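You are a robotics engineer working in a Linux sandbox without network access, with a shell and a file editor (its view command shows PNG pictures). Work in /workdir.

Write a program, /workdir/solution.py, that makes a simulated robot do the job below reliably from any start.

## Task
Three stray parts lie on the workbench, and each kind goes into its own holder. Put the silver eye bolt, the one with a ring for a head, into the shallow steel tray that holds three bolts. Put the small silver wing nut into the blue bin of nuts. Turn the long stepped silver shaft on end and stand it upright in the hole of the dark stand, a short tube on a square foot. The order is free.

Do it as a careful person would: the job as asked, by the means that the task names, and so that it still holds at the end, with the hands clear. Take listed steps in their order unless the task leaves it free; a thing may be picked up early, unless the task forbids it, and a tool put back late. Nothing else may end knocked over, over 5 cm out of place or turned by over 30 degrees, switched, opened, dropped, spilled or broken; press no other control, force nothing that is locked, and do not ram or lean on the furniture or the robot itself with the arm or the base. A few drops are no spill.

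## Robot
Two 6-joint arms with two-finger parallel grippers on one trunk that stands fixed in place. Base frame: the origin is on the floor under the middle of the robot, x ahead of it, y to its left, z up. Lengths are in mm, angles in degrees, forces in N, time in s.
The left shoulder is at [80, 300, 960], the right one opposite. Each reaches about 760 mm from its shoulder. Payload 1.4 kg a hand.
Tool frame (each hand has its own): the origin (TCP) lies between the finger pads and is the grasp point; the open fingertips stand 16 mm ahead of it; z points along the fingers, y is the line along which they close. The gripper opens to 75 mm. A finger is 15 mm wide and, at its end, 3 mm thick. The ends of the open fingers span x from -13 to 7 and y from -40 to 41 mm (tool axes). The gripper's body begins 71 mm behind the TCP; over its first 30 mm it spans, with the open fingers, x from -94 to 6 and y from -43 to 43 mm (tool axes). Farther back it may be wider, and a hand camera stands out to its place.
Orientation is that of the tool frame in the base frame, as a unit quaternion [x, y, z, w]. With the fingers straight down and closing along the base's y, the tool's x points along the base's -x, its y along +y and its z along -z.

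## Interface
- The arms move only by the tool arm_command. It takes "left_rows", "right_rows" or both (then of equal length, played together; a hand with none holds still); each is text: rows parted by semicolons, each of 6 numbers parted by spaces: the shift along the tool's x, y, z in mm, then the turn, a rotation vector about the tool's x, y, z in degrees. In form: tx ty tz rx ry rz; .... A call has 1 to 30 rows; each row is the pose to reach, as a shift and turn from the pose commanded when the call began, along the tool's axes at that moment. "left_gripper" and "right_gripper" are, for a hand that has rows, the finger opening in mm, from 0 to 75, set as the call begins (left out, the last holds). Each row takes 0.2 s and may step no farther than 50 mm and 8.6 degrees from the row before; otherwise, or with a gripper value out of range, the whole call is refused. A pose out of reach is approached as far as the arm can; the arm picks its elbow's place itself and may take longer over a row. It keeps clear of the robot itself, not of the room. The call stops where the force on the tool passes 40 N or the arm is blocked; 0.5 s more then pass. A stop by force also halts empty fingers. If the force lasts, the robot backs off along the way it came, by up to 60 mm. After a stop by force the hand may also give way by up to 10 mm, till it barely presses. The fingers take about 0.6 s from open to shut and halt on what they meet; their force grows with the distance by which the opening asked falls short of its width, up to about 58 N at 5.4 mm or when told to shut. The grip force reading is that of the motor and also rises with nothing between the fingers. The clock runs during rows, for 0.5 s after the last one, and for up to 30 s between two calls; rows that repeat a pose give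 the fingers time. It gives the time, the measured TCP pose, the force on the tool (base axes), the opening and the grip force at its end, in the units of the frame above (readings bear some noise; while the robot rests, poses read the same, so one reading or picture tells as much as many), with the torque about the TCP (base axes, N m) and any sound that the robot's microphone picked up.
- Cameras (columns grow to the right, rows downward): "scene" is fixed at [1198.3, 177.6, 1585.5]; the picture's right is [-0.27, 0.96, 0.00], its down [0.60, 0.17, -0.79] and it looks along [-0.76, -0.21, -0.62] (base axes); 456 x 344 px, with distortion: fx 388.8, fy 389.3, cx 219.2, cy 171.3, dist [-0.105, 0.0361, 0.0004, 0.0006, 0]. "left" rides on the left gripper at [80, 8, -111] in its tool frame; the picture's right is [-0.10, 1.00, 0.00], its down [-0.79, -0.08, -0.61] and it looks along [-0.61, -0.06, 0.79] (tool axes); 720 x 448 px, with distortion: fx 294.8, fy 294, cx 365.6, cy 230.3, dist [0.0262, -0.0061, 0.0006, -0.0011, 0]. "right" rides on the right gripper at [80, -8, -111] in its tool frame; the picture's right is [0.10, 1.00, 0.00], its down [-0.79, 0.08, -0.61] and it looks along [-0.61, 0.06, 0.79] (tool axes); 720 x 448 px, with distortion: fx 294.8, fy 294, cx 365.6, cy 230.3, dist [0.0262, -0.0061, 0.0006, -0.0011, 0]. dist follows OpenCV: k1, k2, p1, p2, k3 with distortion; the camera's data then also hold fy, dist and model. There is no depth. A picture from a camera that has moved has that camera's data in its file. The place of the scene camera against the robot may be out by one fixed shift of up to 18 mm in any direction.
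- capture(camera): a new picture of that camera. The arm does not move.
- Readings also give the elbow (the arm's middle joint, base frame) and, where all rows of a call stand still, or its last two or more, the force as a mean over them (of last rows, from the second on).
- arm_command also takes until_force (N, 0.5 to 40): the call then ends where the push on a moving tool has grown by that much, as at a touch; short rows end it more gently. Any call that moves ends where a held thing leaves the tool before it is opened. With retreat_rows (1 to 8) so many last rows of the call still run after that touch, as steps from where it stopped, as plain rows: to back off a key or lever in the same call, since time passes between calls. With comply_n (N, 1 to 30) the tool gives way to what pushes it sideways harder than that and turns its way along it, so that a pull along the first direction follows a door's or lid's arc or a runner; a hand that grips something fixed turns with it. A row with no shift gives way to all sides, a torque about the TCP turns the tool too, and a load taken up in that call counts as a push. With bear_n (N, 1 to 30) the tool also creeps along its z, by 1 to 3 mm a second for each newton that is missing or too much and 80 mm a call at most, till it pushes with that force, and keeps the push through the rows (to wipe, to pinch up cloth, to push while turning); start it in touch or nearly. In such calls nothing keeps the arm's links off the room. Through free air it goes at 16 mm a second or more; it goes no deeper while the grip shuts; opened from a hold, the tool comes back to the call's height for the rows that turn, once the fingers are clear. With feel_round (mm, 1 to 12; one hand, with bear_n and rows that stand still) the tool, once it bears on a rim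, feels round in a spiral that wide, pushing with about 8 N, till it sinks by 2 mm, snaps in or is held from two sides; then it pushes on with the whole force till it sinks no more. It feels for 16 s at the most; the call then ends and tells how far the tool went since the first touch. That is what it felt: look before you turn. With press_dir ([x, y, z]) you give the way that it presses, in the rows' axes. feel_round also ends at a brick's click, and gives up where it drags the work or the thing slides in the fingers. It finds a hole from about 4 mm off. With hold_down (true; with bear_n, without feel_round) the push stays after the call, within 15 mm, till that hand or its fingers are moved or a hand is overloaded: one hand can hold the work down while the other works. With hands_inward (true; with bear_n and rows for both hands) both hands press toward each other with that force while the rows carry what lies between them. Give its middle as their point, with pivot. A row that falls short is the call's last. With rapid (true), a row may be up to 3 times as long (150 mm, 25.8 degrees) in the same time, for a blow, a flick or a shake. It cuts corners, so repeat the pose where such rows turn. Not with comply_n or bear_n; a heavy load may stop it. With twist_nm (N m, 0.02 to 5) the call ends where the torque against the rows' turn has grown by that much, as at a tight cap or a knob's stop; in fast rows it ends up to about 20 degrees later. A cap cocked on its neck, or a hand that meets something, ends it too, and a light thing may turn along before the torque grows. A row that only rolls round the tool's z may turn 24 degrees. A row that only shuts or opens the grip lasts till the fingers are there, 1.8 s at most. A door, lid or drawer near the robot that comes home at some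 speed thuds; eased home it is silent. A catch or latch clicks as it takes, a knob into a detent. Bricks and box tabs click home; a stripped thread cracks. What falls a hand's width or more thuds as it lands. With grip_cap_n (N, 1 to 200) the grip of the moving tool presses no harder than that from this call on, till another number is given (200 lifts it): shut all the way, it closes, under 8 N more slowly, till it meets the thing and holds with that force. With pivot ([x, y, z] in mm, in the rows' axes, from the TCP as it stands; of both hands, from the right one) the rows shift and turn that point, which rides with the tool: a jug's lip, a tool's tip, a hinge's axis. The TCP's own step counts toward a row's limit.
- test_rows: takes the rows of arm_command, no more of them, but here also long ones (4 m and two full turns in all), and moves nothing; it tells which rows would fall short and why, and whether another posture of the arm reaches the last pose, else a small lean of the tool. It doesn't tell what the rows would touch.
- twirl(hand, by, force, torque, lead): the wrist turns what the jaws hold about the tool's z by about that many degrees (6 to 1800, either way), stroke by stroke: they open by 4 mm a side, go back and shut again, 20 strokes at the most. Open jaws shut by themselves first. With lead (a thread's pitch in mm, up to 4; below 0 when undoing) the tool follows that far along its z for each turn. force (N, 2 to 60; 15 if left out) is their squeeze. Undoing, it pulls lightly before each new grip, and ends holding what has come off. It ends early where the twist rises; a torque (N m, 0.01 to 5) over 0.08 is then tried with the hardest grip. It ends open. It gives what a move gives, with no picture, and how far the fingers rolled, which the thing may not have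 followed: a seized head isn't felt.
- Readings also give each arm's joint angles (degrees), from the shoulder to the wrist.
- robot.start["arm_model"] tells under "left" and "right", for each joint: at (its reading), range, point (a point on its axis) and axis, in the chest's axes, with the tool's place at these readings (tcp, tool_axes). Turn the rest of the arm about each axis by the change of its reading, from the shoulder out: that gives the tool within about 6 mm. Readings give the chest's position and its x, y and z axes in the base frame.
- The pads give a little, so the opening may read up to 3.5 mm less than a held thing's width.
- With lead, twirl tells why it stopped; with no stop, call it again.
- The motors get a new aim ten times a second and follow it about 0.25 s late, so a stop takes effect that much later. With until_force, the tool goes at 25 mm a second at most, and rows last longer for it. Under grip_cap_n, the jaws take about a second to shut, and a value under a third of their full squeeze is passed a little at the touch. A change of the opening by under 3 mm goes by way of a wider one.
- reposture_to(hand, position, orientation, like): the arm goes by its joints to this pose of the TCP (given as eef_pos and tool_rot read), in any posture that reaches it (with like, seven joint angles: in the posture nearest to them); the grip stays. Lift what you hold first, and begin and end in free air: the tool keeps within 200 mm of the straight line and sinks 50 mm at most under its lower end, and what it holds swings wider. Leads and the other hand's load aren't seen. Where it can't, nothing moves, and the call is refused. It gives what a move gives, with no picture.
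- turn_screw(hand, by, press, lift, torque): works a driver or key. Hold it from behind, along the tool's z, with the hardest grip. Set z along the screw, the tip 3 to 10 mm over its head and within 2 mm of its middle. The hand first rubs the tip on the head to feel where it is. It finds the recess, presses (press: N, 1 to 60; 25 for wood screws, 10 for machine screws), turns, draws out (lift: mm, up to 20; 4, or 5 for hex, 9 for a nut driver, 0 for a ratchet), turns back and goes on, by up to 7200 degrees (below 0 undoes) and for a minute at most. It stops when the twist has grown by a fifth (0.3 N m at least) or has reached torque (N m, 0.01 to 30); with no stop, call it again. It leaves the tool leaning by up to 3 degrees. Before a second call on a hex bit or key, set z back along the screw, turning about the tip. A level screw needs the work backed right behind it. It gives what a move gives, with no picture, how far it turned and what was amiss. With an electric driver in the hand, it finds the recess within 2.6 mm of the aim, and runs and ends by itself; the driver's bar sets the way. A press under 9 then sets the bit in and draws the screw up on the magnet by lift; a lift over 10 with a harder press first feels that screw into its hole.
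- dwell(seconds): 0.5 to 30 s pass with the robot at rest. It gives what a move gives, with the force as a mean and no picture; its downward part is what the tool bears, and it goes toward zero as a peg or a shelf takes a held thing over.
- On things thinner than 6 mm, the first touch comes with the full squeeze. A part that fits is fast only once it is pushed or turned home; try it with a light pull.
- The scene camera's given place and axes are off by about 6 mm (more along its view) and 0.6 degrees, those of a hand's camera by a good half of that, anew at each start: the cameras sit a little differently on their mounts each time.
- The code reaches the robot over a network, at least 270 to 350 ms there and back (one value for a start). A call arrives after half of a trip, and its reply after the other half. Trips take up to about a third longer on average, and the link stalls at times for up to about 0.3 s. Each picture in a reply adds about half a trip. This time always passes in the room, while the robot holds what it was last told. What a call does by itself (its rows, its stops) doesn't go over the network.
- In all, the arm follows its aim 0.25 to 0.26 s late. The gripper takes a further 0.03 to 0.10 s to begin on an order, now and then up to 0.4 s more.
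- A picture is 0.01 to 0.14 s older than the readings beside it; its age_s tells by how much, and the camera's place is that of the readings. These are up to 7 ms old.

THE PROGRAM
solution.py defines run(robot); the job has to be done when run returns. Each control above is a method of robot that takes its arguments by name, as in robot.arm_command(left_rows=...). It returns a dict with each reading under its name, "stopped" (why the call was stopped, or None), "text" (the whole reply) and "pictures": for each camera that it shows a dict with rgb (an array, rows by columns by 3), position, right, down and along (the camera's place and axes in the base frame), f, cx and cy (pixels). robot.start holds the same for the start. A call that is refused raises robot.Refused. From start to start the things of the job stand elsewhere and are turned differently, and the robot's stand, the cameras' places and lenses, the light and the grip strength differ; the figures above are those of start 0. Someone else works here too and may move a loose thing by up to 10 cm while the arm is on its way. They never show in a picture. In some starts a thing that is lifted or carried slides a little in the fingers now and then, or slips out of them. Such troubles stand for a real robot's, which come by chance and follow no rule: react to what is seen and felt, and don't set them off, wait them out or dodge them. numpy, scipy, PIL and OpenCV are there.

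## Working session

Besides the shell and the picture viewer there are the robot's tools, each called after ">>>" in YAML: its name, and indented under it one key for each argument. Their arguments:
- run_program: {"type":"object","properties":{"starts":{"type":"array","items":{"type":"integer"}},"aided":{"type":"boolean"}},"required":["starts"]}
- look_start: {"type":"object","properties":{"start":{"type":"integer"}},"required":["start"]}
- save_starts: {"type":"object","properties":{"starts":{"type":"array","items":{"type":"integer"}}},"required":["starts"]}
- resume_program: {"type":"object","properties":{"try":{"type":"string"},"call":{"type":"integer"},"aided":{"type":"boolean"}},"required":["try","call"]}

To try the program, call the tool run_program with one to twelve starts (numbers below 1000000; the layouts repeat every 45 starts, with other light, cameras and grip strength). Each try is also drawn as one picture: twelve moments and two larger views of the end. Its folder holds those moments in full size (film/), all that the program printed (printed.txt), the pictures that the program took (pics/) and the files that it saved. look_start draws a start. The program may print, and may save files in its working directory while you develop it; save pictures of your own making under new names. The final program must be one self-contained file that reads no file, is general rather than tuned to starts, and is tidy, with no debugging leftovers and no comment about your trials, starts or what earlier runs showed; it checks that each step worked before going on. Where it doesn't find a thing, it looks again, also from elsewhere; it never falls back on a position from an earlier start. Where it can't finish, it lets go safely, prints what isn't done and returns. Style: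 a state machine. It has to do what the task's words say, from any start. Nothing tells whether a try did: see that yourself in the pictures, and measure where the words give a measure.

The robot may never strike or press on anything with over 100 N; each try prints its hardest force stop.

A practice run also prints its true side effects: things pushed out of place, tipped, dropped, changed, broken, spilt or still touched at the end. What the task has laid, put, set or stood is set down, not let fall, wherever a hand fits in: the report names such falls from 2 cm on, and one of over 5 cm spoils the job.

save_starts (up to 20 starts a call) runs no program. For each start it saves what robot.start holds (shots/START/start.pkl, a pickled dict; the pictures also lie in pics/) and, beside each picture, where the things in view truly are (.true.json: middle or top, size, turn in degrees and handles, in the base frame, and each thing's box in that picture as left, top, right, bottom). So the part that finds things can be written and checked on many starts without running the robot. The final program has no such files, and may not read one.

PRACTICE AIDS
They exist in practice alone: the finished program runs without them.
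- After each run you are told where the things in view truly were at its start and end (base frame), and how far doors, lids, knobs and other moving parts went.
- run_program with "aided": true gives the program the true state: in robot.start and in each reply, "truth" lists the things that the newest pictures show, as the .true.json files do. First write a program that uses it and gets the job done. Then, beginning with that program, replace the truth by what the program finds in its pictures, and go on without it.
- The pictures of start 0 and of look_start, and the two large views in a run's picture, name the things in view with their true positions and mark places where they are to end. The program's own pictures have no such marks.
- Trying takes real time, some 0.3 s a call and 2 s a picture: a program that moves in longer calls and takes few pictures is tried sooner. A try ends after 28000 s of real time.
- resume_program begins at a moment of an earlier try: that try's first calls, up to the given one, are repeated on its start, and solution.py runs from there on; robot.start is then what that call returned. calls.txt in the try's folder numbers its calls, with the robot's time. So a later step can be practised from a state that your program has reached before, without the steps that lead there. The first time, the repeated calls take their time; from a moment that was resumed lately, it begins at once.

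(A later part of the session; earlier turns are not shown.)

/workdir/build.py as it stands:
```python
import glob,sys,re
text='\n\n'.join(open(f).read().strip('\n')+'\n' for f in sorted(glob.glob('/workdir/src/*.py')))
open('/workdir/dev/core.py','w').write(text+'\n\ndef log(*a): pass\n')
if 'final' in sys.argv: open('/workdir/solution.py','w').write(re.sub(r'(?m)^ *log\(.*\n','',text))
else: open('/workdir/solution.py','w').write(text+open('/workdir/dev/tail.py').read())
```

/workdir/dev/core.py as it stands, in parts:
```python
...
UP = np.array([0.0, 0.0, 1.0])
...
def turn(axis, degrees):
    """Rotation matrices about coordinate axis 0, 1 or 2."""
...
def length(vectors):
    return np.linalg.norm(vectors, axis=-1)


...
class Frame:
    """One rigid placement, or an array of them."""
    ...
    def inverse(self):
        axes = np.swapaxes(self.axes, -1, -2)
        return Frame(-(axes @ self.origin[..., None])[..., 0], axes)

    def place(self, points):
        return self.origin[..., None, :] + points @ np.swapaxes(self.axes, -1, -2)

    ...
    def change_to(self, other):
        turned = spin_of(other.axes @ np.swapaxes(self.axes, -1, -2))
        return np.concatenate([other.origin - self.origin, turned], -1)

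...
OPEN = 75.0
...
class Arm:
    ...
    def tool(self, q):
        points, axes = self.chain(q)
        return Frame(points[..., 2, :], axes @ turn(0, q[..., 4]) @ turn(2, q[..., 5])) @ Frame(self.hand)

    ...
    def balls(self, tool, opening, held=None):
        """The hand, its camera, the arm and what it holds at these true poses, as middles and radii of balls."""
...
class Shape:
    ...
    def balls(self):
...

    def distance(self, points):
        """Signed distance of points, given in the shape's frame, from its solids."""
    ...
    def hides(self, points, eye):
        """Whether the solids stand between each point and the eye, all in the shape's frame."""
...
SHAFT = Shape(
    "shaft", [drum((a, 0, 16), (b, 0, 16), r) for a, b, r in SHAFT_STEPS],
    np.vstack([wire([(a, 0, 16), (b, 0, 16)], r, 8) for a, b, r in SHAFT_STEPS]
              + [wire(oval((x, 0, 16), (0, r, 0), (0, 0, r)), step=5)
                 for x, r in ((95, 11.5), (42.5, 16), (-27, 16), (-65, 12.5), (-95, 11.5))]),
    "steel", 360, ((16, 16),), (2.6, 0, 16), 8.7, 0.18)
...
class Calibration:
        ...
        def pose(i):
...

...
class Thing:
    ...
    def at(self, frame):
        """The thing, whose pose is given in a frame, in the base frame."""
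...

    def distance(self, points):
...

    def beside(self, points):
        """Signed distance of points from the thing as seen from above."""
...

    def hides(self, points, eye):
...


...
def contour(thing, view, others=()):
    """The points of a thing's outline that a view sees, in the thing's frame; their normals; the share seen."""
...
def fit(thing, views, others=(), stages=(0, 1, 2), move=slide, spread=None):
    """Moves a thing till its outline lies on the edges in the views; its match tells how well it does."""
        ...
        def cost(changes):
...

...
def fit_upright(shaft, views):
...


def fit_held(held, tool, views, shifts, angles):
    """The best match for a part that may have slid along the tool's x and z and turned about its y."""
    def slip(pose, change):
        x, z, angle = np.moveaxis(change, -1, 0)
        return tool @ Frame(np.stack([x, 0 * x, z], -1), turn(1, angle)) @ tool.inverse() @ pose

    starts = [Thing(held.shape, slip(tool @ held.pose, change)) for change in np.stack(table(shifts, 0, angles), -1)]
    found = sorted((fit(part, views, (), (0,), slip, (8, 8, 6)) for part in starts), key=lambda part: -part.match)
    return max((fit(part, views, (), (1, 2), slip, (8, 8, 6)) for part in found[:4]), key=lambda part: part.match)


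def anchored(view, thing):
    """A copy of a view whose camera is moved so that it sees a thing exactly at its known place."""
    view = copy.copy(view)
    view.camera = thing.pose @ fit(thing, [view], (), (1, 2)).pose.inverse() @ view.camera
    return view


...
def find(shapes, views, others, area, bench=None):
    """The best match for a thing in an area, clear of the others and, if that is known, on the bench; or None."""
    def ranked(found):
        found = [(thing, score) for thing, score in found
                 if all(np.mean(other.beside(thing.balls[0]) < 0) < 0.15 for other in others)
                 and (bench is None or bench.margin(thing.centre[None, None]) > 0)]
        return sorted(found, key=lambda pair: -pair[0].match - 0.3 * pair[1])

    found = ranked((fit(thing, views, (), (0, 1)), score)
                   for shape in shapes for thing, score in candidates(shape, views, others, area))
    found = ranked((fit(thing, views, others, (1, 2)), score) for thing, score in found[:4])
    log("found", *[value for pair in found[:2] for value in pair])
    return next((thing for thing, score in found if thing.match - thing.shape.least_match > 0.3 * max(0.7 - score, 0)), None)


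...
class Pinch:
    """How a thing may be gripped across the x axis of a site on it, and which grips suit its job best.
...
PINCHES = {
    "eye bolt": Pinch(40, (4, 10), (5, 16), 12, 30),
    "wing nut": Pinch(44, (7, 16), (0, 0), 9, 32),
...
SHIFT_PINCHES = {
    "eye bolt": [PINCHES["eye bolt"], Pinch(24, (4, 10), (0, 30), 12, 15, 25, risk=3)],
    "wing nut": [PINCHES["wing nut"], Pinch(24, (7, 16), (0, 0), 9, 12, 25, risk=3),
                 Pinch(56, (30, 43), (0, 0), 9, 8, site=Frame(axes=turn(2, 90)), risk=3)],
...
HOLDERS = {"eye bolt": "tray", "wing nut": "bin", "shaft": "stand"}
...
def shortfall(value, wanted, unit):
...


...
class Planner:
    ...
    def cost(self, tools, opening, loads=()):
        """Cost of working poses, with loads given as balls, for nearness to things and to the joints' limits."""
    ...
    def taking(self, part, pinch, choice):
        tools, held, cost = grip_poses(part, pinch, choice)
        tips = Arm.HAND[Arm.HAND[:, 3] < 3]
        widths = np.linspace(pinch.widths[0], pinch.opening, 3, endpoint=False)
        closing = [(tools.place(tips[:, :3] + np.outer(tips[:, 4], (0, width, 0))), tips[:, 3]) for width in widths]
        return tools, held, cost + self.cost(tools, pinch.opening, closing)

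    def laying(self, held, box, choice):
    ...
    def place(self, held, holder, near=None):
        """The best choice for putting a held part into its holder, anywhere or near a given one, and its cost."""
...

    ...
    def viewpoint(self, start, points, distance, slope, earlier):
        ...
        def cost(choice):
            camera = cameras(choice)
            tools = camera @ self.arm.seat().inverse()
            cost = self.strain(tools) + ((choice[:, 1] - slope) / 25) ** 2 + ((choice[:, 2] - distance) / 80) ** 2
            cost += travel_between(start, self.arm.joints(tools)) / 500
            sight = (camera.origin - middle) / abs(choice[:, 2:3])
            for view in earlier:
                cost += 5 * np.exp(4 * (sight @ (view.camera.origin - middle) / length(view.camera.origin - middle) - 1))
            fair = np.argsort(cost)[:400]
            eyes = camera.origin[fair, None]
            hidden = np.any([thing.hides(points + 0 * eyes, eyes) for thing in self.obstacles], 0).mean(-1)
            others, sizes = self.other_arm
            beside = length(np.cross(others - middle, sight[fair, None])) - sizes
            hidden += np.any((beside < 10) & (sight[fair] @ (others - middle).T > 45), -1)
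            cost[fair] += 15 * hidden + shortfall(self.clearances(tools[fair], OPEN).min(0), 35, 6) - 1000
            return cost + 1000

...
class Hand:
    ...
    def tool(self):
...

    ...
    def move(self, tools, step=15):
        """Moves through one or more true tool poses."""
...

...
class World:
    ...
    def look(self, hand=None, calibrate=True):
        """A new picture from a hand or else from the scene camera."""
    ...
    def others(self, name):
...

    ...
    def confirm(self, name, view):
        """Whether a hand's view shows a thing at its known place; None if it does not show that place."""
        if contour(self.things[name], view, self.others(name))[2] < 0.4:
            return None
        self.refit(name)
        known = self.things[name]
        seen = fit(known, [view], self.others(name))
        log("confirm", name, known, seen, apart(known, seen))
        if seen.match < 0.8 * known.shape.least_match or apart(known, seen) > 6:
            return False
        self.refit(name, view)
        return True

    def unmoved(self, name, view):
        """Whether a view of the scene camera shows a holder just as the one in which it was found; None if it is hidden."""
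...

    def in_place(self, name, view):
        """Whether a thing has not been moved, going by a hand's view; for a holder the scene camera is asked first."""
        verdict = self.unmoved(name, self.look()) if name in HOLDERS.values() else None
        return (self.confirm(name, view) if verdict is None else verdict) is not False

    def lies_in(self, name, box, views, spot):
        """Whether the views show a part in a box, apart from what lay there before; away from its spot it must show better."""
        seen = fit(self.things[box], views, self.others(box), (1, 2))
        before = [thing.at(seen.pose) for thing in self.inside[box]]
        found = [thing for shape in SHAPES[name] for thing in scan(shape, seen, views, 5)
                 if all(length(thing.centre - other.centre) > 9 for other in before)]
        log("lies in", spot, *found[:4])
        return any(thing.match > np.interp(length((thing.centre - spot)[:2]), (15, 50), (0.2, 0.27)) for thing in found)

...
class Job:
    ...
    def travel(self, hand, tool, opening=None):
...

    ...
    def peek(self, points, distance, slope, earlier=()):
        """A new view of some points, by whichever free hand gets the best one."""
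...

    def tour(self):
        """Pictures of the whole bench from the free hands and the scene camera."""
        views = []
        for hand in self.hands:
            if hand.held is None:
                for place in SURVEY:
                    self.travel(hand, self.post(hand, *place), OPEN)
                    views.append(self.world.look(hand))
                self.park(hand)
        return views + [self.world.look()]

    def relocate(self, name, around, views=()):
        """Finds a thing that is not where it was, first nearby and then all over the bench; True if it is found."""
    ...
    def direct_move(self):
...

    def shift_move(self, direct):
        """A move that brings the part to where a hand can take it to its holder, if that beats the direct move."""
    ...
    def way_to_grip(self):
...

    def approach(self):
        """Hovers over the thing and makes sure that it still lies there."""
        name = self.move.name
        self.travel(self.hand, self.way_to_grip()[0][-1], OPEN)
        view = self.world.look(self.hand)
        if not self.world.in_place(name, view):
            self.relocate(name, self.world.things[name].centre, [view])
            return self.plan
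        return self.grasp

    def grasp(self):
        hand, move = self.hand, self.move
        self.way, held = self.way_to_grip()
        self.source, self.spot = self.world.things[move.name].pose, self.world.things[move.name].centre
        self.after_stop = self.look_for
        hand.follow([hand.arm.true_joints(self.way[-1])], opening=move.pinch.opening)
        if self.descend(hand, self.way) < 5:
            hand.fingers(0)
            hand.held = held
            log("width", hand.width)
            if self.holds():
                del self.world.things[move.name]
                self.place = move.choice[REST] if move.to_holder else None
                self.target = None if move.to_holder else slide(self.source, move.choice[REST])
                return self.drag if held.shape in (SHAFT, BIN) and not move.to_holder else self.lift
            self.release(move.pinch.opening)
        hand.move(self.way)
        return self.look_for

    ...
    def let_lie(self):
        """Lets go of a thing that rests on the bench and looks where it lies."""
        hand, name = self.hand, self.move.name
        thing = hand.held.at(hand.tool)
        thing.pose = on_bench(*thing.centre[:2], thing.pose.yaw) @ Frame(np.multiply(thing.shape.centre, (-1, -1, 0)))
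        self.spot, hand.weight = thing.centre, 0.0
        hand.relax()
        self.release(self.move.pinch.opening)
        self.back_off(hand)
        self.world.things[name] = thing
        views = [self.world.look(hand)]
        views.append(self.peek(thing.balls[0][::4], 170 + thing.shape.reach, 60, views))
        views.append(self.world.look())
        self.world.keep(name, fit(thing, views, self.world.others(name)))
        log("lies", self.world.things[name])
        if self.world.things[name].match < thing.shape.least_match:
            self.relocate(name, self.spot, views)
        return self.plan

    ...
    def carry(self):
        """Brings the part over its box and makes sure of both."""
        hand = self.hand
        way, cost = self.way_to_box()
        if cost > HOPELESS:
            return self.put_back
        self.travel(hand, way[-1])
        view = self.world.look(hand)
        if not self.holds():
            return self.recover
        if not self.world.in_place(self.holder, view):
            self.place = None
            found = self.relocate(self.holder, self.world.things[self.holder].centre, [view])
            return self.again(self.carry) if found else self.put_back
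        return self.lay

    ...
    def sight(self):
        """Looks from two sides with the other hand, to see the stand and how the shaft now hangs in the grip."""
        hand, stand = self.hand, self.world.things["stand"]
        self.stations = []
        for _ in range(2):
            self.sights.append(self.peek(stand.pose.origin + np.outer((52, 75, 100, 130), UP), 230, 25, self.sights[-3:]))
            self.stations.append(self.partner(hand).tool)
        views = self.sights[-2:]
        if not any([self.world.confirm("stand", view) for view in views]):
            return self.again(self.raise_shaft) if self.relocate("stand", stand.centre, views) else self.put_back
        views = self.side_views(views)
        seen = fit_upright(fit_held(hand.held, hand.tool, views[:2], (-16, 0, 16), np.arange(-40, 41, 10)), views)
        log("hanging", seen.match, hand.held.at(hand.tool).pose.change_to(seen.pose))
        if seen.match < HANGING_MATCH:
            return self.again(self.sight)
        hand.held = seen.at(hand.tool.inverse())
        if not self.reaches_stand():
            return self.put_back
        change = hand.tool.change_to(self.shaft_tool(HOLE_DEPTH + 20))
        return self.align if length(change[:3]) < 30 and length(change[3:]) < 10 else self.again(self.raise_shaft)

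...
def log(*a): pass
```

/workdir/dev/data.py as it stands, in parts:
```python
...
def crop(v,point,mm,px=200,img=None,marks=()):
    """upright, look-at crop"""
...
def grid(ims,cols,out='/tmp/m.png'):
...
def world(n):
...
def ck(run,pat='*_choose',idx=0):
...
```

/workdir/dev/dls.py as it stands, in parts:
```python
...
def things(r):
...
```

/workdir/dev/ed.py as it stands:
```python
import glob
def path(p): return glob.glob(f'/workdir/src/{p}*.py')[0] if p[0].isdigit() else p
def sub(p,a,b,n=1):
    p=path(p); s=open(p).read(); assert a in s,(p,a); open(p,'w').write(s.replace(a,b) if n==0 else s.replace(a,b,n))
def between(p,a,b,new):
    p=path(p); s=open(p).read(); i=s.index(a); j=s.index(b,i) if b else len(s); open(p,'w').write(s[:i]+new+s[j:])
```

```bash
cd /workdir; cp -r src /tmp/src_020; for n in 18 21 23; do echo == $n; W=120 dev/st 020_start$n | grep -vE "unmoved|^> route|^> (width|found|search (bin|stand|tray).*v[5-9]|STATE (carry|check_box|plan|let_lie|drag))" | cut -c1-120 | tail -n +4; done
```

```text
== 18
> direct left [11.5 14.4 36.7 0. 0. 38.1 -6.7 59.9 47.6 -14.7 -6.3] 2.02
> drop 5.83
> lies in [658.4 193.9 870. ] <660.4 196.2 866 y63 m0.43 v1> <653.7 200.0 866 y64 m0.26 v1> <629.6 184.2 866 y-178 m0.25
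> direct left [0. 210.1 32.6 0. 0. -19.2 21.8 -79.7 50.5 26.3 41.3] 19.78
> shift left [0. 198.7 35.4 0. 0. -97.4 -119.5 82.7] 2.38
> STATE set_aside wing nut
> lies <516.8 -16.8 867 y162 m0.24 v3>
> direct right [0. 196.9 29. 0. 0. -23. -83.5 -1. 53.4 -10. 7.6] 1.36
> drop 5.94
> lies in [678.2 -165.2 870. ] <686.6 -163.9 871 y-180 m0.30 v1> <500.6 -185.9 871 y-81 m0.21 v1> <496.6 -158.2 871 y-87
> direct left None inf
> shift left [66. -0.6 19.5 1.2 0. -14.7 -80.1 -3.4] 2.11
> lies <516.8 100.0 876 y-93 m0.32 v3>
> direct left [2.7 179.6 -7.4 -1.4 -0.7 165.3 -11.2 -7.9] 0.04
> STATE raise_shaft shaft
> stand [165.2 -3. -6.4] 0.00
> STATE sight shaft
> hanging 0.30 [-1.6 0.4 -9.8 0.4 1.1 -0. ]
> stand [164.9 -7. -3.1] 0.00
> over [0.3 0.5 1.7 -0.3 -0.4 0.3] 0.29 [-0. -2.7 2.5 -0.1 -0.2 0. ]
> foot [-0.7 -2.9 48.8]
> over [0. -0.7 3.2 -0.1 -0.2 0. ] 0.29 [-0.6 -0.6 -1.2 0.3 -0.1 -0. ]
> foot [-0.8 0.7 43.6]
> STATE insert shaft
> enter [-1.8 0.6 37.8]
> tremble [-3.8 1.2 35.6]
> over [0.2 -0.4 -1.3 0.1 0.6 -0.1] 0.29 [2.6 2.9 -0.8 -0.3 -0.1 0. ]
> foot [3.6 2.6 48.5]
> over [0.2 0.2 -2.9 -0.3 -0.5 0. ] 0.27 [0.5 -0.4 2.1 0.4 -0.4 -0. ]
> foot [0. 0.7 52.9]
> STATE insert shaft
> enter [-1.1 1.1 40.8]
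> tremble [-3.1 0.4 34.8]
> over [-0.1 -0. 2.9 -0.3 -0.5 -0. ] 0.29 [1.4 -2. 1. -0. -0.2 -0. ]
> foot [0.9 -1.5 46.1]
> over [0.8 0.1 0.2 -0.3 -0.3 -0.2] 0.29 [-0.6 -0.2 -3.6 -0.2 0.2 0. ]
> foot [-2.3 -0.1 44.2]
> over [-0.2 -0.2 -2.8 0.3 0.9 0. ] 0.28 [0.2 0.2 0.4 -0.1 0.1 -0. ]
> foot [2. -0.4 51.3]
> over [-0.3 -0.5 -0.8 0.2 0.6 -0. ] 0.30 [-0.1 0.2 0.5 -0.1 -0.1 -0. ]
> foot [1.5 0.1 49.3]
> STATE insert shaft
> enter [-1.5 0.3 34.9]
> tremble [-3. 0.4 18.3]
> down [0.2 -0.3 4.2]
> down [0.4 -0.8 1.9]
> STATE stand shaft
> borne [-3.2 -1.5 -7. ]
> STATE check_stand shaft
> standing 0.29 [0.9 0.3 -0.8 -0.3 -0.5 0. ]
> STATE finish None
== 21
> direct left [4.7 220. -23.5 0. 0. 40.5 -7. -107.5 -10.7 31.7 -13.3] 7.87
> STATE look_for eye bolt
> search eye bolt <515.8 66.5 864 y31 m0.36 v3>
> direct left [4.7 224.9 33.9 0. 0. 40.3 6.6 68.8 20.3 -21.9 -0.9] 11.58
> shift left [-1.6 195.2 -10.4 0. 0. -19.2 -22.7 1.3] 9.98
> STATE look_for eye bolt
> search eye bolt <514.2 67.0 864 y29 m0.32 v3>
> direct left [5. 226.2 36.8 0. 0. 40.4 6.6 69.5 23. -23.9 -1.9] 12.20
> shift left [-6.6 194.9 -9.3 0. 0. -15.5 -24.1 4.4] 9.42
> STATE set_aside eye bolt
> lies <500.1 40.1 864 y33 m0.37 v3>
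> direct left [9.7 190.8 -8.9 0. 0. 38.3 -6.8 -118.1 -12.3 22.8 2. ] 1.40
> drop 6.43
> lies in [657.5 195.2 870. ] <661.6 202.4 866 y62 m0.26 v1> <681.5 197.3 866 y84 m0.22 v1> <655.6 209.1 866 y170 m0.20 
> direct right [0. -43.9 49.9 0. 0. 39.8 78. 74.5 3.5 -27.4 14.1] 8.76
> shift left [0. 201.4 37.3 0. 0. -107.1 -36.5 -22.7] 2.06
> search wing nut <464.7 91.7 866 y-152 m0.37 v1>
> direct right [0. 186.7 23.8 0. 0. -12.1 71.9 -12.6 41.9 0.1 -12.4] 0.62
> search wing nut <617.2 72.2 867 y100 m0.38 v4>
> direct right [0. -44.2 49.8 0. 0. -20.6 -90.1 12.9 8.3 20.4 4.6] 7.76
> drop 6.20
> lies in [504.7 -210.2 870. ] <474.3 -266.3 871 y-101 m0.27 v1> <487.1 -216.0 871 y76 m0.23 v1> <502.9 -204.0 871 y43 m
> direct left None inf
> shift left [70.2 0.7 6.1 4.2 0. -25. -3.2 3.1] 2.71
> STATE look_for shaft
> search shaft <519.8 179.2 876 y-95 m0.35 v3>
> direct left None inf
> shift left [77.5 -0.9 13.3 1.4 0. -16. -5.1 9. ] 2.61
> lies <508.7 175.1 876 y-87 m0.31 v3>
> direct left [-3. 180.7 -3.5 -9.8 6.7 173. -0.1 -9.7] 3.58
> STATE raise_shaft shaft
> stand [173.1 -4.6 -5.3] 0.16
> STATE sight shaft
> hanging 0.29 [-2.2 -1.1 -5.1 0.5 1.1 -0. ]
> stand [173.5 -9.5 0.4] 0.22
> over [0.4 1. -3.7 -0. -0. 0.1] 0.27 [1.2 3.9 -0.2 -1.8 -0.1 0. ]
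> foot [0.9 -0. 51.4]
> STATE insert shaft
> enter [-0.9 2.7 41.4]
> tremble [-2.4 2. 38. ]
> over [-0.1 0. 0.9 0.1 0.8 -0. ] 0.28 [-0.8 -1.6 -0. 0.5 0.5 -0. ]
> foot [-0.2 -0.9 47.4]
> STATE insert shaft
> enter [3. -2.4 36.5]
> tremble [5.2 -2.1 36.8]
> over [-0.4 0.3 0.1 0.2 0.2 -0. ] 0.28 [-0.4 -1.7 -1.4 0.6 -0.1 -0. ]
> foot [0.5 -1.4 46.5]
> over [0. -0.1 1.6 -0.2 -0.6 0. ] 0.25 [0.3 0.7 1.9 -1.2 0.1 0. ]
> foot [-1.2 -0.8 48.2]
> over [0. 0.1 1.1 -0.1 -0.1 -0.1] 0.29 [0.8 2.4 -0.7 0.2 0.1 -0. ]
> foot [0.4 2.7 46.2]
> over [-0.6 -0.4 0.1 -0.1 0.3 -0. ] 0.27 [-0.4 -1.1 0.4 0.8 -0.2 -0. ]
> foot [1. 0.8 48.3]
> STATE insert shaft
> enter [1.3 -0.4 37.7]
> tremble [-2.1 2. 30.2]
> down [1.2 -0.9 14.8]
> down [0.9 -1.5 5.6]
> down [1.2 -1.2 -1.6]
> STATE stand shaft
> borne [0. -0.1 -5.9]
> STATE check_stand shaft
> standing 0.20 [2.5 -0.3 -3.2 0.3 3.2 0. ]
> STATE finish None
== 23
> direct left [4.4 156.2 38.1 0. 0. 40.9 6.2 72.7 20. -33.5 -11. ] 4.12
> drop 10.27
> lies in [708.7 204.8 870. ] <701.7 227.5 866 y176 m0.30 v1> <710.5 206.4 866 y-113 m0.26 v1> <630.7 200.0 866 y1 m0.22
> direct left [0. 163.7 36.9 0. 0. 14.8 -38.8 -48.1 63.6 33.6 29.8] 45.50
> shift left [0. 164.4 36.8 0. 0. -92. -83.5 5.9] 1.91
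> STATE set_aside wing nut
> lies <548.7 18.6 867 y-142 m0.29 v3>
> direct right [0. 177.9 28.1 0. 0. -24.1 -9.4 7.7 37.6 12.8 6.7] 1.22
> drop 9.02
> lies in [654.7 -128.2 870. ] <567.2 -194.6 871 y97 m0.30 v1> <657.0 -127.6 871 y21 m0.25 v1> <566.6 -157.8 871 y95 m0.
> direct left None inf
> shift left [60.7 -0.3 29.3 5.6 0. -27.4 29.7 1.4] 3.60
> lies <555.2 202.1 876 y-89 m0.31 v3>
> direct left [1.9 180.8 -5.7 -10.1 5.2 169.1 -0.1 -2.8] 1.81
> STATE raise_shaft shaft
> stand [168.2 -8.6 -0.8] 0.00
> STATE sight shaft
> hanging 0.18 [-3. 2.1 25.1 -1. 1.6 -0. ]
> stand [168. 17.5 -8.6] 18.74
> over [0.1 -0.1 1.9 -0.1 -0.1 0. ] 0.18 [1.7 -3.2 2.7 0.7 0.9 0. ]
> foot [-0.1 -1.9 49.1]
> over [0.1 -0. -3.5 -0.1 0.3 0. ] 0.14 [-3.5 -2.2 -3. 2.1 2.6 0. ]
> STATE sight shaft
> hanging 0.18 [-6.4 -0.4 0.5 0.2 2.1 0. ]
> stand [168.3 18.7 -4.4] 73.45
> STATE put_back shaft
> STATE set_aside shaft
> lies <567.4 198.4 876 y-82 m0.10 v3>
> search shaft <558.2 169.2 876 y-91 m0.35 v6>
> direct left [-1.4 180.6 -4.3 -10.9 7.1 164. -6.9 -0.3] 5.10
> STATE raise_shaft shaft
> stand [168.2 -5.8 -1.2] 0.00
> STATE sight shaft
> hanging 0.30 [-4.8 1.5 -9.6 1.1 0.6 0. ]
> stand [168.3 -7.2 -5.5] 0.00
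> over [-0.7 0.2 -0.3 -0. -0. 0.1] 0.28 [-0.2 -2.4 1.7 0.6 -0.6 -0. ]
> foot [1.4 -1.7 49.9]
> over [-0.8 -0.6 3.6 -0.1 -0.3 0.2] 0.31 [-1.4 -1.4 -2.4 0.1 0.1 -0. ]
> foot [-1.5 -0.6 42. ]
> over [0.1 -0.3 0.4 -0. -0.6 0.1] 0.26 [0.7 0.9 1.2 0.8 -0.4 -0. ]
> foot [0. 2.6 48.7]
> over [-0. -0.3 0.3 -0.1 -0.5 0. ] 0.26 [1.1 -0.6 -1.2 -0.2 0.3 0. ]
> foot [-0.4 -0.5 46.6]
> STATE insert shaft
> enter [0.6 0.2 36.7]
> tremble [-3.2 1.4 29.7]
> down [1.1 0.3 19.1]
> down [0.5 0.2 3.6]
> down [1.4 -0.1 0.4]
> STATE stand shaft
> borne [-0.3 0.3 -8.4]
> STATE check_stand shaft
> standing 0.33 [1.1 -0.3 -1.2 0.7 0.3 0. ]
> STATE finish None
```

```bash
cd /workdir && W=150 dev/lg 020_start23 | awk '/STATE raise_shaft/{c++} c==1' | grep -vE "route|unmoved" | grep -E "^>|\|shaft" | head -40; dev/py - <<'E'
from data import *
j=ck('020_start23','*_align',0); h=j.hand; w=j.world
s=h.held.at(h.tool); st=w.things['stand']
V=j.sights[-2:]+[w.views[-1]]
grid([crop(v,st.centre+(0,0,130),300,400,marks=[(s.pose.place(contour(s,v)[0]),(0,0,255))]) for v in V],3)
E
```

```text
> STATE raise_shaft shaft
> stand [168.2 -8.6 -0.8] 0.00
#132 l n 3 cpu 5.8 pos [571.6, 191.1, 954.5] w 32.5 55.1 |shaft 576 196 941 y8 t88
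#133 p pos [580.8, 181.8, 959.7] w 32.5 54.9 |shaft 585 187 946 y7 t86
#134 p pos [591.8, 175.3, 964.3] w 32.5 55.1 |shaft 596 180 950 y6 t83
#135 p pos [601.0, 168.0, 968.8] w 32.5 54.7 |shaft 606 172 954 y5 t80
#136 p pos [614.0, 159.6, 974.3] w 32.5 54.6 |shaft 619 164 959 y4 t77
#137 p pos [620.9, 151.9, 975.9] w 32.5 55.4 |shaft 626 156 960 y4 t73
#138 p pos [631.4, 145.1, 982.3] w 32.5 54.9 |shaft 637 149 967 y3 t69
#139 p pos [641.5, 136.8, 990.9] w 32.5 54.8 |shaft 648 140 975 y1 t65
#140 p pos [649.6, 130.0, 993.0] w 32.5 54.7 |shaft 656 133 976 y1 t60
#141 p pos [658.3, 121.6, 1000.5] w 32.5 55.0 |shaft 665 125 983 y0 t56
#142 p pos [669.1, 112.8, 1011.9] w 32.5 54.7 |shaft 676 116 994 y-2 t50
#143 p pos [674.5, 105.1, 1014.7] w 32.5 54.8 |shaft 682 108 997 y-2 t46
#144 p pos [682.4, 96.4, 1024.5] w 32.5 55.2 |shaft 690 99 1006 y-3 t40
#145 p pos [690.1, 90.8, 1035.8] w 32.5 54.8 |shaft 698 91 1016 y-4 t35
#146 p pos [695.6, 80.7, 1045.5] w 32.5 54.5 |shaft 704 82 1026 y-5 t30
#147 p pos [700.1, 73.5, 1052.7] w 32.5 55.0 |shaft 709 74 1033 y-6 t25
#148 p pos [706.1, 66.0, 1063.9] w 32.5 54.5 |shaft 716 66 1043 y-7 t19
#149 p pos [710.6, 58.6, 1078.6] w 32.4 54.0 |shaft 721 58 1057 y-11 t14
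#150 p pos [713.8, 50.2, 1088.3] w 32.4 54.1 |shaft 725 49 1067 y-12 t9
#151 p pos [715.8, 43.1, 1099.5] w 32.4 54.0 |shaft 728 42 1078 y-13 t4
#152 p pos [717.7, 35.8, 1110.5] w 32.4 54.3 |shaft 730 34 1088 y-14 t4
#153 p pos [720.8, 34.6, 1097.9] w 32.4 54.1 |shaft 733 33 1075 y-14 t3
#154 p pos [723.8, 32.5, 1083.1] w 32.4 53.6 |shaft 736 31 1061 y-14 t2
#155 p pos [726.8, 31.3, 1067.2] w 32.4 54.1 |shaft 738 30 1045 y-15 t1
#156 p pos [728.6, 30.4, 1059.8] w 32.4 54.2 |shaft 740 29 1037 y-15 t1
#157 p pos [728.1, 30.1, 1048.2] w 32.4 53.5 |shaft 740 29 1026 y-15 t1
#158 p pos [728.7, 29.9, 1044.9] w 32.4 52.7 |shaft 740 29 1022 y-15 t1
#159 p pos [728.1, 29.5, 1038.6] w 32.4 53.3 |shaft 739 29 1016 y-15 t1
> STATE sight shaft
> peek right [673.4 -79.5 1060.1] 1.58
#160 r n 18 {'g': 75.0} cpu 1.1 pos [653.1, -81.9, 1095.3] w 75.0 0.0 |shaft 739 28 1013 y-15 t1
> peek right [546.3 6.9 980.1] 2.93
#162 r n 30 {'g': 75.0} cpu 5.9 pos [513.3, -0.8, 1136.5] w 75.0 0.1 |shaft 738 28 1011 y-15 t1
> confirm stand <742.8 27.0 860 y29 m0.43 v5> <743.0 26.3 860 y29 m0.37 v1> 0.85
#165 capture scene cpu 7.6 |shaft 738 28 1010 y-15 t1
> hanging 0.18 [-3. 2.1 25.1 -1. 1.6 -0. ]
> stand [168. 17.5 -8.6] 18.74
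> STATE align shaft
```

View /tmp/m.png

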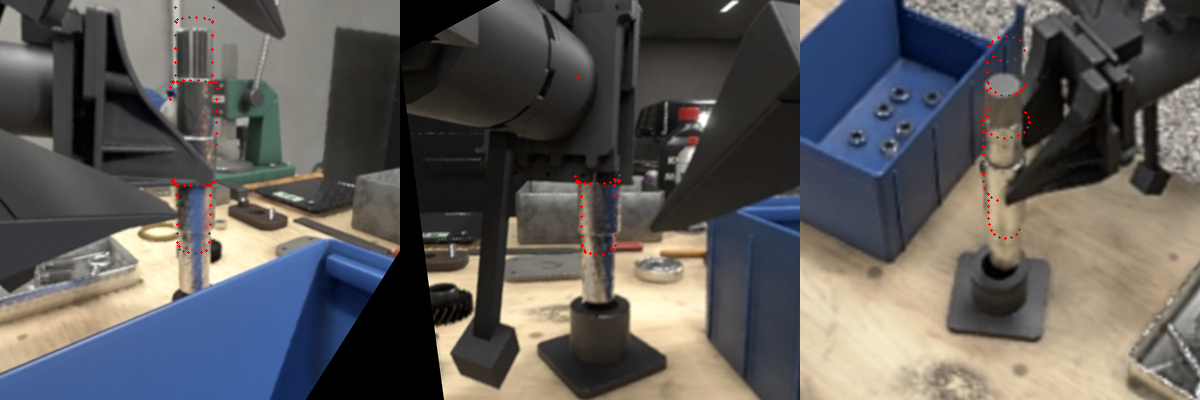

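```bash
cd /workdir && W=130 dev/lg 020_start21 | grep -vE "route|unmoved|capture [a-z]+( cpu [0-9.]+)?$|^> (found|peek)" | awk '/STATE grasp/{p=1} /STATE (look_for|lift|drag)/{if(p)print; p=0} p||/search|confirm|direct|shift/' | sed -n '7,200p' | cut -c1-130 | awk '/direct right \[0. -44.2/{skip=1} /direct left None/{skip=0} !skip' | head -100
```

```text
> direct left [4.7 220. -23.5 0. 0. 40.5 -7. -107.5 -10.7 31.7 -13.3] 7.87
> confirm eye bolt <512.6 61.0 864 y-1 m0.38 v5> <513.1 60.2 864 y0 m0.38 v1> 1.42
> STATE grasp eye bolt
#26 l n 2 {'g': 40.0} cpu 10.8 pos [505.0, 48.8, 939.2] w 39.8 0.1
#27 l n 5 pos [511.2, 53.5, 908.9] w 39.8 0.0
#28 l n 3 pos [513.9, 57.7, 895.0] w 39.8 0.1
#29 l n 2 pos [515.4, 58.7, 891.8] w 39.8 0.1
> near [0.2 -0.5 -0.1 0.1 -0.2 -0. ]
#30 l n 5 pos [520.5, 58.9, 881.7] w 39.8 0.0
> touch 2 4.99 [-1.1 2.7 -7. 0.3 0.7 0.1]
#31 l n 3 pos [522.5, 60.0, 880.9] w 39.8 0.2 |bolt 521 60 864 y0 t0
> touch 7 4.21 [-3.1 1.7 -11.2 -0.2 1.4 -0. ]
#32 l n 3 pos [523.8, 60.6, 880.6] w 39.8 0.0 |bolt 522 61 864 y0 t0
> touch 12 3.93 [-4.4 1.1 -15.9 -0.7 2.2 0.1]
#33 l n 5 {'g': 0.0} pos [527.4, 62.8, 883.1] w 0.0 38.3 |bolt 531 60 864 y27 t0
> width 0.00
#34 l n 5 {'g': 4.0} pos [528.8, 61.4, 883.0] w 4.0 0.1 |bolt 531 61 864 y29 t0
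#35 l n 5 {'g': 40.0} pos [533.4, 58.2, 884.2] w 39.7 0.1 |bolt 525 70 864 y31 t0
#36 l n 10 pos [508.2, 51.1, 935.7] w 40.1 0.1 |bolt 521 72 864 y29 t0 |shaft 529 180 876 y-40 t90
> STATE look_for eye bolt
> search eye bolt <515.8 66.5 864 y31 m0.36 v3>
> direct left [4.7 224.9 33.9 0. 0. 40.3 6.6 68.8 20.3 -21.9 -0.9] 11.58
> shift left [-1.6 195.2 -10.4 0. 0. -19.2 -22.7 1.3] 9.98
> confirm eye bolt <515.2 67.7 864 y29 m0.36 v3> <517.6 70.1 864 y30 m0.28 v1> 3.54
> STATE grasp eye bolt
#47 l n 2 {'g': 40.0} cpu 7.3 pos [527.4, 86.2, 927.8] w 39.7 0.1
#48 l n 5 pos [525.7, 84.6, 910.8] w 39.7 0.0
#49 l n 3 pos [524.9, 83.6, 895.5] w 39.7 0.0
#50 l n 2 pos [526.4, 83.0, 893.4] w 39.7 0.1
> near [-0.9 0.4 0. 0.1 -0.1 0.1]
#51 l n 5 pos [526.6, 83.2, 880.1] w 39.7 0.0
> touch 2 1.50 [-1.1 0.2 -3.5 0.2 0.6 0. ]
#52 l n 3 pos [527.5, 82.7, 878.1] w 39.7 0.1
> touch 7 -0.49 [-2.1 0.7 -6.5 0.3 0.8 -0.1]
#53 l n 5 {'g': 0.0} pos [524.9, 83.5, 878.0] w 25.5 50.0 |bolt 520 72 864 y29 t0 |shaft 529 180 876 y-150 t90
> width 25.50
#54 l n 5 {'g': 29.5} pos [525.7, 83.1, 877.7] w 29.1 0.1 |shaft 529 180 876 y-90 t90
#55 l n 5 {'g': 40.0} pos [530.0, 82.1, 878.2] w 40.4 0.1
#56 l n 10 pos [526.5, 83.2, 927.1] w 40.4 0.1
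> STATE look_for eye bolt
> search eye bolt <514.2 67.0 864 y29 m0.32 v3>
> direct left [5. 226.2 36.8 0. 0. 40.4 6.6 69.5 23. -23.9 -1.9] 12.20
> shift left [-6.6 194.9 -9.3 0. 0. -15.5 -24.1 4.4] 9.42
> confirm eye bolt <514.1 66.9 864 y29 m0.32 v3> <514.1 68.5 864 y29 m0.33 v1> 1.82
> STATE grasp eye bolt
#67 l n 2 {'g': 24.0} cpu 2.8 pos [511.0, 69.0, 936.6] w 24.4 0.0
#68 l n 5 pos [513.1, 70.2, 912.5] w 24.4 0.0
#69 l n 3 pos [516.3, 72.5, 895.0] w 24.4 0.1
#70 l n 2 pos [515.9, 73.2, 889.1] w 24.4 0.1
#71 l n 2 pos [515.7, 73.4, 889.0] w 24.4 0.0
#72 l n 2 pos [515.7, 73.8, 890.9] w 24.4 0.1
> near [0.2 -0.8 1.8 -0.3 -0.2 0. ]
#73 l n 5 pos [517.8, 73.7, 883.3] w 24.4 0.1
> touch 2 5.58 [-0.6 0.7 -7.5 0.2 0.6 -0.1]
#74 l n 3 pos [517.8, 74.1, 878.3] w 24.4 0.1
> touch 7 0.56 [-0.7 0.3 -7.5 0.2 0.5 -0.1]
#75 l n 5 {'g': 0.0} pos [519.3, 73.4, 878.5] w 6.4 50.2 |bolt 522 70 864 y43 t0 |tray 621 200 874 y0 t0 |shaft 519 182 877 y-6 t9
> width 6.40
> STATE lift eye bolt
> direct left [9.7 190.8 -8.9 0. 0. 38.3 -6.8 -118.1 -12.3 22.8 2. ] 1.40
> confirm eye bolt <500.0 40.2 864 y33 m0.37 v3> <498.6 42.2 864 y33 m0.38 v1> 2.61
> STATE grasp eye bolt
#95 l n 2 {'g': 40.0} cpu 3.0 pos [508.7, 50.1, 941.0] w 39.5 0.0
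#96 l n 5 pos [509.9, 49.7, 912.4] w 39.5 0.1
#97 l n 3 pos [509.8, 51.1, 894.3] w 39.5 0.1
#98 l n 2 pos [510.5, 51.0, 891.1] w 39.5 0.0
> near [0. -0.1 1.7 -0.2 0. -0.1]
#99 l n 5 pos [511.4, 51.3, 876.6] w 39.5 0.0
> touch 2 -1.29 [-0.3 0.4 -0.7 0.1 0.2 -0.1]
#100 l n 5 {'g': 0.0} pos [510.5, 52.1, 876.8] w 6.5 50.1 |bolt 507 43 864 y44 t0
> width 6.50
> STATE lift eye bolt
> direct right [0. -43.9 49.9 0. 0. 39.8 78. 74.5 3.5 -27.4 14.1] 8.76
> shift left [0. 201.4 37.3 0. 0. -107.1 -36.5 -22.7] 2.06
> confirm wing nut <615.6 72.3 867 y110 m0.29 v5> <611.6 82.5 867 y100 m0.25 v1> 13.64
> search wing nut <464.7 91.7 866 y-152 m0.37 v1>
> direct right [0. 186.7 23.8 0. 0. -12.1 71.9 -12.6 41.9 0.1 -12.4] 0.62
> confirm wing nut <465.0 91.8 866 y-153 m0.34 v1> <458.5 96.3 866 y-168 m0.07 v1> 11.55
> search wing nut <617.2 72.2 867 y100 m0.38 v4>
> direct left None inf
> shift left [70.2 0.7 6.1 4.2 0. -25. -3.2 3.1] 2.71
> STATE grasp shaft
#167 l n 2 {'g': 42.0} cpu 4.4 pos [525.3, 116.5, 942.1] w 41.7 0.0
#168 l n 5 pos [526.3, 113.6, 914.1] w 41.7 0.0
#169 l n 3 pos [527.0, 112.7, 906.5] w 41.7 0.1 |shaft 518 182 876 y-6 t90
#170 l n 2 pos [527.0, 112.4, 906.0] w 41.9 0.3
#171 l n 2 pos [526.7, 112.5, 905.5] w 42.0 0.0
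#172 l n 2 pos [526.8, 112.4, 905.1] w 42.0 0.1
#173 l n 2 pos [527.0, 111.5, 903.9] w 42.0 0.3 |shaft 518 181 878 y-1 t88
#174 l n 2 pos [527.4, 111.7, 902.6] w 41.7 0.2 |shaft 517 181 879 y1 t86
> near [-0.7 0. -8.5 0.2 1.4 -0.1]
#175 l n 5 pos [527.7, 111.6, 901.6] w 41.7 0.1
> touch 2 22.60 [-0.6 -0.5 -24.4 0.6 2.6 -0.2]
#176 l n 3 pos [527.7, 111.7, 901.4] w 41.7 0.2
> touch 7 22.41 [-0.7 -0.5 -29.2 0.6 2.7 -0.1]
#177 l n 3 pos [527.8, 112.0, 901.2] w 41.7 0.3
> touch 12 22.23 [-0.8 -0.8 -34. 0.6 3. -0.1]
#178 l n 10 pos [526.7, 113.5, 907.3] w 42.0 0.0 |shaft 518 182 876 y-5 t90
> STATE look_for shaft
> search shaft <519.8 179.2 876 y-95 m0.35 v3>
```

```bash
cd /workdir && dev/py - <<'E'
from ed import *
sub('50','''        widths = np.linspace(pinch.widths[0], pinch.opening, 3, endpoint=False)
        closing = [(tools.place(tips[:, :3] + np.outer(tips[:, 4], (0, width, 0))), tips[:, 3]) for width in widths]
        return tools, held, cost + self.cost(tools, pinch.opening, closing)
''','''        *closing, (places, radii) = [(tools.place(tips[:, :3] + np.outer(tips[:, 4], (0, width, 0))), tips[:, 3])
                                     for width in np.linspace(pinch.widths[0], pinch.opening, 4)]
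        cost += shortfall((part.distance(places) - radii).min(-1), 7, 1.5)
        return tools, held, cost + self.cost(tools, pinch.opening, closing)
''')
sub('50','"eye bolt": Pinch(40, (4, 10), (5, 16), 12, 30),','"eye bolt": Pinch(40, (4, 10), (5, 22), 12, 27),')
sub('50','''Pinch(24, (4, 10), (0, 30), 12, 15, 25, risk=3)],''','''Pinch(24, (4, 10), (0, 30), 12, 15, 25, risk=3)]
    + [Pinch(50, (27, 36), (0, 0), 12, 8, site=Frame((-26.3, 0, 0), turn(2, yaw)), risk=2) for yaw in (-30, 0, 30)],''')
sub('50','''            hidden = np.any([thing.hides(points + 0 * eyes, eyes) for thing in self.obstacles], 0).mean(-1)
''','''            hidden = np.any([thing.hides(points + 0 * eyes, eyes) & (thing.distance(points) > 1) for thing in self.obstacles], 0)
            hidden = hidden.mean(-1)
''')
sub('70','np.outer((52, 75, 100, 130), UP), 230, 25','np.outer((5, 25, 45, 70, 100, 150), UP), 230, 25')
sub('70','''        seen = fit_upright(fit_held(hand.held, hand.tool, views[:2], (-16, 0, 16), np.arange(-40, 41, 10)), views)
''','''        seen = fit_held(hand.held, hand.tool, views)
''')
between('40','def fit_held(','def anchored(','''def fit_held(held, tool, views):
    """The best match for the upright shaft, which may have turned between the pads and slid along its axis."""
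    def slip(pose, change):
        x, z, angle = np.moveaxis(change, -1, 0)
        return tool @ Frame(np.stack([x, 0 * x, z], -1), turn(1, angle)) @ tool.inverse() @ pose

    starts = [Thing(SHAFT, slip(tool @ held.pose, np.array([0, 0, angle]))) for angle in range(-40, 41, 10)]
    found = sorted((fit(shaft, views, (), (0, 1), slip, (4, 8, 6)) for shaft in starts), key=lambda shaft: -shaft.match)
    found = [fit_upright(Thing(SHAFT, shaft.pose @ Frame((along, 0, 0))), views)
             for shaft in found[:2] for along in range(-27, 46, 9)]
    log("held", *[f"{shaft.match:.2f}/{(shaft.centre - held.at(tool).centre)[2]:.0f}" for shaft in found])
    return max(found, key=lambda shaft: shaft.match - length(shaft.centre - held.at(tool).centre) / 1000)


''')
sub('40','''                 if all(np.mean(other.beside(thing.balls[0]) < 0) < 0.15 for other in others)
''','''                 if len(thing.views) > 1 and all(np.mean(other.beside(thing.balls[0]) < 0) < 0.15 for other in others)
''')
sub('40','"""The best match for a thing in an area, clear of the others and, if that is known, on the bench; or None."""','"""The best match for a thing in an area, seen twice, clear of the others and on the bench if that is known; or None."""')
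sub('65','''        seen = fit(known, [view], self.others(name))
''','''        seen = max((fit(known, [view], self.others(name), stages) for stages in ((0, 1, 2), (1, 2))), key=lambda seen: seen.match)
''')
between('65','    def in_place(','    def lies_in(','''    def in_place(self, name, view):
        """Whether a thing is where it was, going by a hand's view or, for a holder, the scene camera; None if it is hidden."""
        verdict = self.unmoved(name, self.look()) if name in HOLDERS.values() else None
        return self.confirm(name, view) if verdict is None else verdict

''')
between('70','    def approach(self):','    def grasp(self):','''    def approach(self):
        """Hovers over the thing and makes sure that it still lies there, from elsewhere if it is hidden."""
        name = self.move.name
        self.travel(self.hand, self.way_to_grip()[0][-1], OPEN)
        view = self.world.look(self.hand)
        verdict = self.world.in_place(name, view)
        if verdict is None:
            view = self.inspect(self.world.things[name])
            verdict = self.world.confirm(name, view)
            self.travel(self.hand, self.way_to_grip()[0][-1], OPEN)
        if verdict is False:
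            self.relocate(name, self.world.things[name].centre, [view])
            return self.plan
        return self.grasp

''')
sub('70','''    def tour(self):''','''    def inspect(self, thing, earlier=()):
        return self.peek(thing.balls[0][::4], 170 + thing.shape.reach, 60, earlier)

    def tour(self):''')
sub('70','views.append(self.peek(thing.balls[0][::4], 170 + thing.shape.reach, 60, views))','views.append(self.inspect(thing, views))')
sub('70','''        if not self.world.in_place(self.holder, view):''','''        if self.world.in_place(self.holder, view) is False:''')
E
python build.py; cat dev/gr.py; cat dev/pl.py; for r in runs/019* runs/020*; do grep -hE "^> confirm shaft|STATE grasp shaft" $r/calls.log | cut -c3-9 | tr '\n' ' '; echo; done
```

```text
from data import *
for n in map(int,sys.argv[1:]):
    T,C,A=world(n); out=[]
    for part in ('eye bolt','wing nut'):
        if part not in T: out.append(part+' unseen'); continue
        row=[]
        for pinch in SHIFT_PINCHES[part]:
            best=1e9
            for s,o,m in (('left','right',-1),('right','left',1)):
                P=Planner(A[s],[t for k,t in T.items() if k!=part]+C,A[o].balls(Frame((380,330*m,1080),attitude(0,25)),75))
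                g,sp,l=P.grips(T[part],pinch); c,cost=evolve(lambda c:P.taking(T[part],pinch,c)[2],g,sp,5); best=min(best,cost)
            row.append(best)
        gap=min((t.distance(T[part].balls[0])-T[part].balls[1]).min() for k,t in T.items() if k!=part)
        out.append(f'{part} gap {gap:4.0f} {np.array(row)}')
    print(n,*out,sep='   ',flush=True)
from data import *
class B:
    def margin(s,p): return np.minimum(p[...,0]-476,780-p[...,0])
for n in map(int,sys.argv[1:]):
    T,C,A=world(n); T.pop('eye bolt',0); T.pop('wing nut',0); t0=time.time()
    other=A['right'].balls(Frame((380,-330,1080),attitude(0,25)),75)
    P=Planner(A['left'],[t for k,t in T.items() if k!='shaft']+C,other)
    I=P.ideals(T['shaft'],T['stand'])
    c,cost=P.shift(T['shaft'],SHIFT_PINCHES['shaft'][1],P,I,B()); s=Thing(SHAFT,slide(T['shaft'].pose,c[5:])); j,jc=P.job(s,T['stand'])
    print(n,np.array([r for g,r in I]),'shift',c,'%.1f'%cost,'job',j,'%.1f'%jc,'t%.0f'%(time.time()-t0),flush=True)
    held=grip_poses(s,PINCHES['shaft'],j[:5])[1]; tool=P.placing(held,T['stand'],j[None,5:])[0]; q=P.arm.true_joints(tool)[0]
    m,r=P.arm.balls(tool[0],46); print('   q',q,'low %.0f'%((m[:,2]-r).min()-860),'gap %.0f'%P.gaps(m,r).min(),P.arm.true_joints(raised(tool,50-np.clip(j[6],0,17)))[0])
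confirm STATE g confirm STATE g 
confirm STATE g confirm confirm STATE g 
STATE g confirm STATE g 
confirm STATE g confirm STATE g 
STATE g confirm STATE g 
STATE g confirm STATE g 
confirm STATE g confirm STATE g 
STATE g confirm STATE g confirm STATE g 
STATE g confirm STATE g 
confirm STATE g confirm STATE g 
STATE g STATE g confirm STATE g 
confirm STATE g confirm STATE g confirm STATE g 
STATE g confirm STATE g confirm STATE g 
STATE g confirm STATE g 
confirm STATE g confirm STATE g 
STATE g confirm STATE g 
```

```bash
cd /workdir && cat > dev/held.py <<'E'
from data import *
import core
core.log=lambda *a: print('  ',*a)
for r in sys.argv[1:]:
    j0=ck(r,'*_sight',0); j=ck(r,'*_align',0); h=j.hand; w=j.world; t=time.time()
    V=[anchored(v,w.things['stand']) for v in j.sights[-2:]+[w.views[-1]]]
    s=fit_held(j0.hand.held,h.tool,V); print(r,f'{s.match:.2f}',j0.hand.held.at(h.tool).pose.change_to(s.pose),'old',j0.hand.held.at(h.tool).pose.change_to(h.held.at(h.tool).pose),f'{time.time()-t:.0f}s',flush=True)
E
cat > dev/plans.py <<'E'
from data import *
import core
core.log=lambda *a: print('  ',*a) if a[0]!='route' else None
for r in sys.argv[1:]:
    j=ck(r,'*_plan',0); t=time.time(); m=j.direct_move(); print(r,m.hand.side,m.choice,m.cost)
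    m=j.shift_move(m); print('   ->',m.to_holder,m.pinch.opening,m.pinch.site.yaw,m.choice,m.cost,f'{time.time()-t:.0f}s',flush=True)
E
(dev/py dev/held.py 020_start23 019_start15 019_start9 020_start21 018_start17 018_start3 > /tmp/a.txt 2>&1 &  dev/py dev/plans.py 020_start21 019_start8 019_start26 020_start20 > /tmp/b.txt 2>&1; wait); cat /tmp/a.txt /tmp/b.txt
```

```text
   held 0.18/26 0.27/-12 0.28/-12 0.28/-12 0.24/-10 0.14/-12 0.11/-43 0.11/-43 0.07/-64 0.19/25 0.27/-12 0.28/-12 0.28/-12 0.28/-13 0.13/-25 0.11/-43 0.09/-40 0.07/-64
020_start23 0.28 [ -5.   -0.2 -12.6   1.6   0.1   0. ] old [-3.   2.1 25.1 -1.   1.6 -0. ] 1s
   held 0.16/33 0.22/-4 0.22/-4 0.22/-4 0.22/-4 0.12/-21 0.11/-32 0.11/-32 0.11/-41 0.16/33 0.22/-4 0.22/-4 0.19/-5 0.22/-4 0.14/-20 0.11/-32 0.11/-32 0.11/-43
019_start15 0.22 [ 4.1  2.7 -3.4 -0.3 -1.2 -0. ] old [ 5.2  5.2 -4.6 -4.   0.3  0. ] 1s
   held 0.18/31 0.12/5 0.23/-6 0.23/-6 0.22/-6 0.15/-33 0.15/-34 0.11/-40 0.11/-43 0.18/31 0.13/5 0.23/-7 0.23/-6 0.28/-6 0.15/-34 0.15/-34 0.11/-40 0.11/-43
019_start9 0.28 [-4.4 -0.3 -6.4  1.4  0.  -0. ] old [-3.3  4.4 -6.  -2.2  0.9  0. ] 1s
   held 0.20/31 0.29/-5 0.28/-5 0.28/-5 0.28/-5 0.26/-5 0.09/-37 0.09/-37 0.09/-60 0.20/31 0.22/5 0.30/-5 0.28/-5 0.29/-5 0.17/-14 0.09/-37 0.10/-37 0.09/-59
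020_start21 0.30 [-2.4 -1.9 -5.1  1.4  0.8  0. ] old [-2.2 -1.1 -5.1  0.5  1.1 -0. ] 1s
   held 0.16/39 0.14/5 0.25/2 0.25/3 0.25/3 0.15/-27 0.18/-28 0.18/-28 0.14/-27 0.17/39 0.20/4 0.20/2 0.20/2 0.19/3 0.18/-28 0.19/-28 0.19/-28 0.18/-28
018_start17 0.25 [-5.4 -5.6  2.9  1.6  1.2  0. ] old [  1.9  -5.2 -23.2   5.3   0.   -2.7] 1s
   held 0.16/35 0.21/-1 0.21/-1 0.22/-1 0.23/0 0.10/-13 0.08/-31 0.09/-31 0.10/-31 0.18/37 0.23/0 0.22/-1 0.22/-1 0.23/0 0.10/-13 0.08/-31 0.09/-31 0.09/-31
018_start3 0.23 [-1.2  0.5  0.4  1.7 -0.8 -0. ] old [-6.4  3.5 -1.4  1.6 -0.4 -0. ] 1s
020_start21 left [ 21.7 -34.6  18.2   0.    0.   38.8  -6.8  56.3  39.9 -18.4 -14.9] 7.212610548310479
Traceback (most recent call last):
  File "/workdir/dev/plans.py", line 6, in <module>
    m=j.shift_move(m); print('   ->',m.to_holder,m.pinch.opening,m.pinch.site.yaw,m.choice,m.cost,f'{time.time()-t:.0f}s',flush=True)
  File "/workdir/dev/core.py", line 1735, in shift_move
    moves = [Move(*planners[hand].shift(part, pinch, taker, ideals[taker], self.world.bench), hand, pinch, self.part)
                   ~~~~~~~~~~~~~~~~~~~~^^^^^^^^^^^^^^^^^^^^^^^^^^^^^^^^^^^^^^^^^^^^^^^^^^^^^
  File "/workdir/dev/core.py", line 1200, in shift
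    return evolve(whole, tries, np.r_[grip_spread, spread], 9, 15, 20)
  File "/workdir/dev/core.py", line 103, in evolve
    costs = cost(tries)
  File "/workdir/dev/core.py", line 1184, in whole
    cost += np.min([taker.taking(there, final, np.tile(grip, (len(choice), 1)))[2] + rest for grip, rest in ideals], 0)
                    ~~~~~~~~~~~~^^^^^^^^^^^^^^^^^^^^^^^^^^^^^^^^^^^^^^^^^^^^^^^
  File "/workdir/dev/core.py", line 1096, in taking
    cost += shortfall((part.distance(places) - radii).min(-1), 7, 1.5)
                       ~~~~~~~~~~~~~^^^^^^^^
  File "/workdir/dev/core.py", line 710, in distance
    return self.shape.distance((points - self.pose.origin) @ self.pose.axes)
                                ~~~~~~~^~~~~~~~~~~~~~~~~~
ValueError: operands could not be broadcast together with shapes (2000,8,3) (2000,3) 
```

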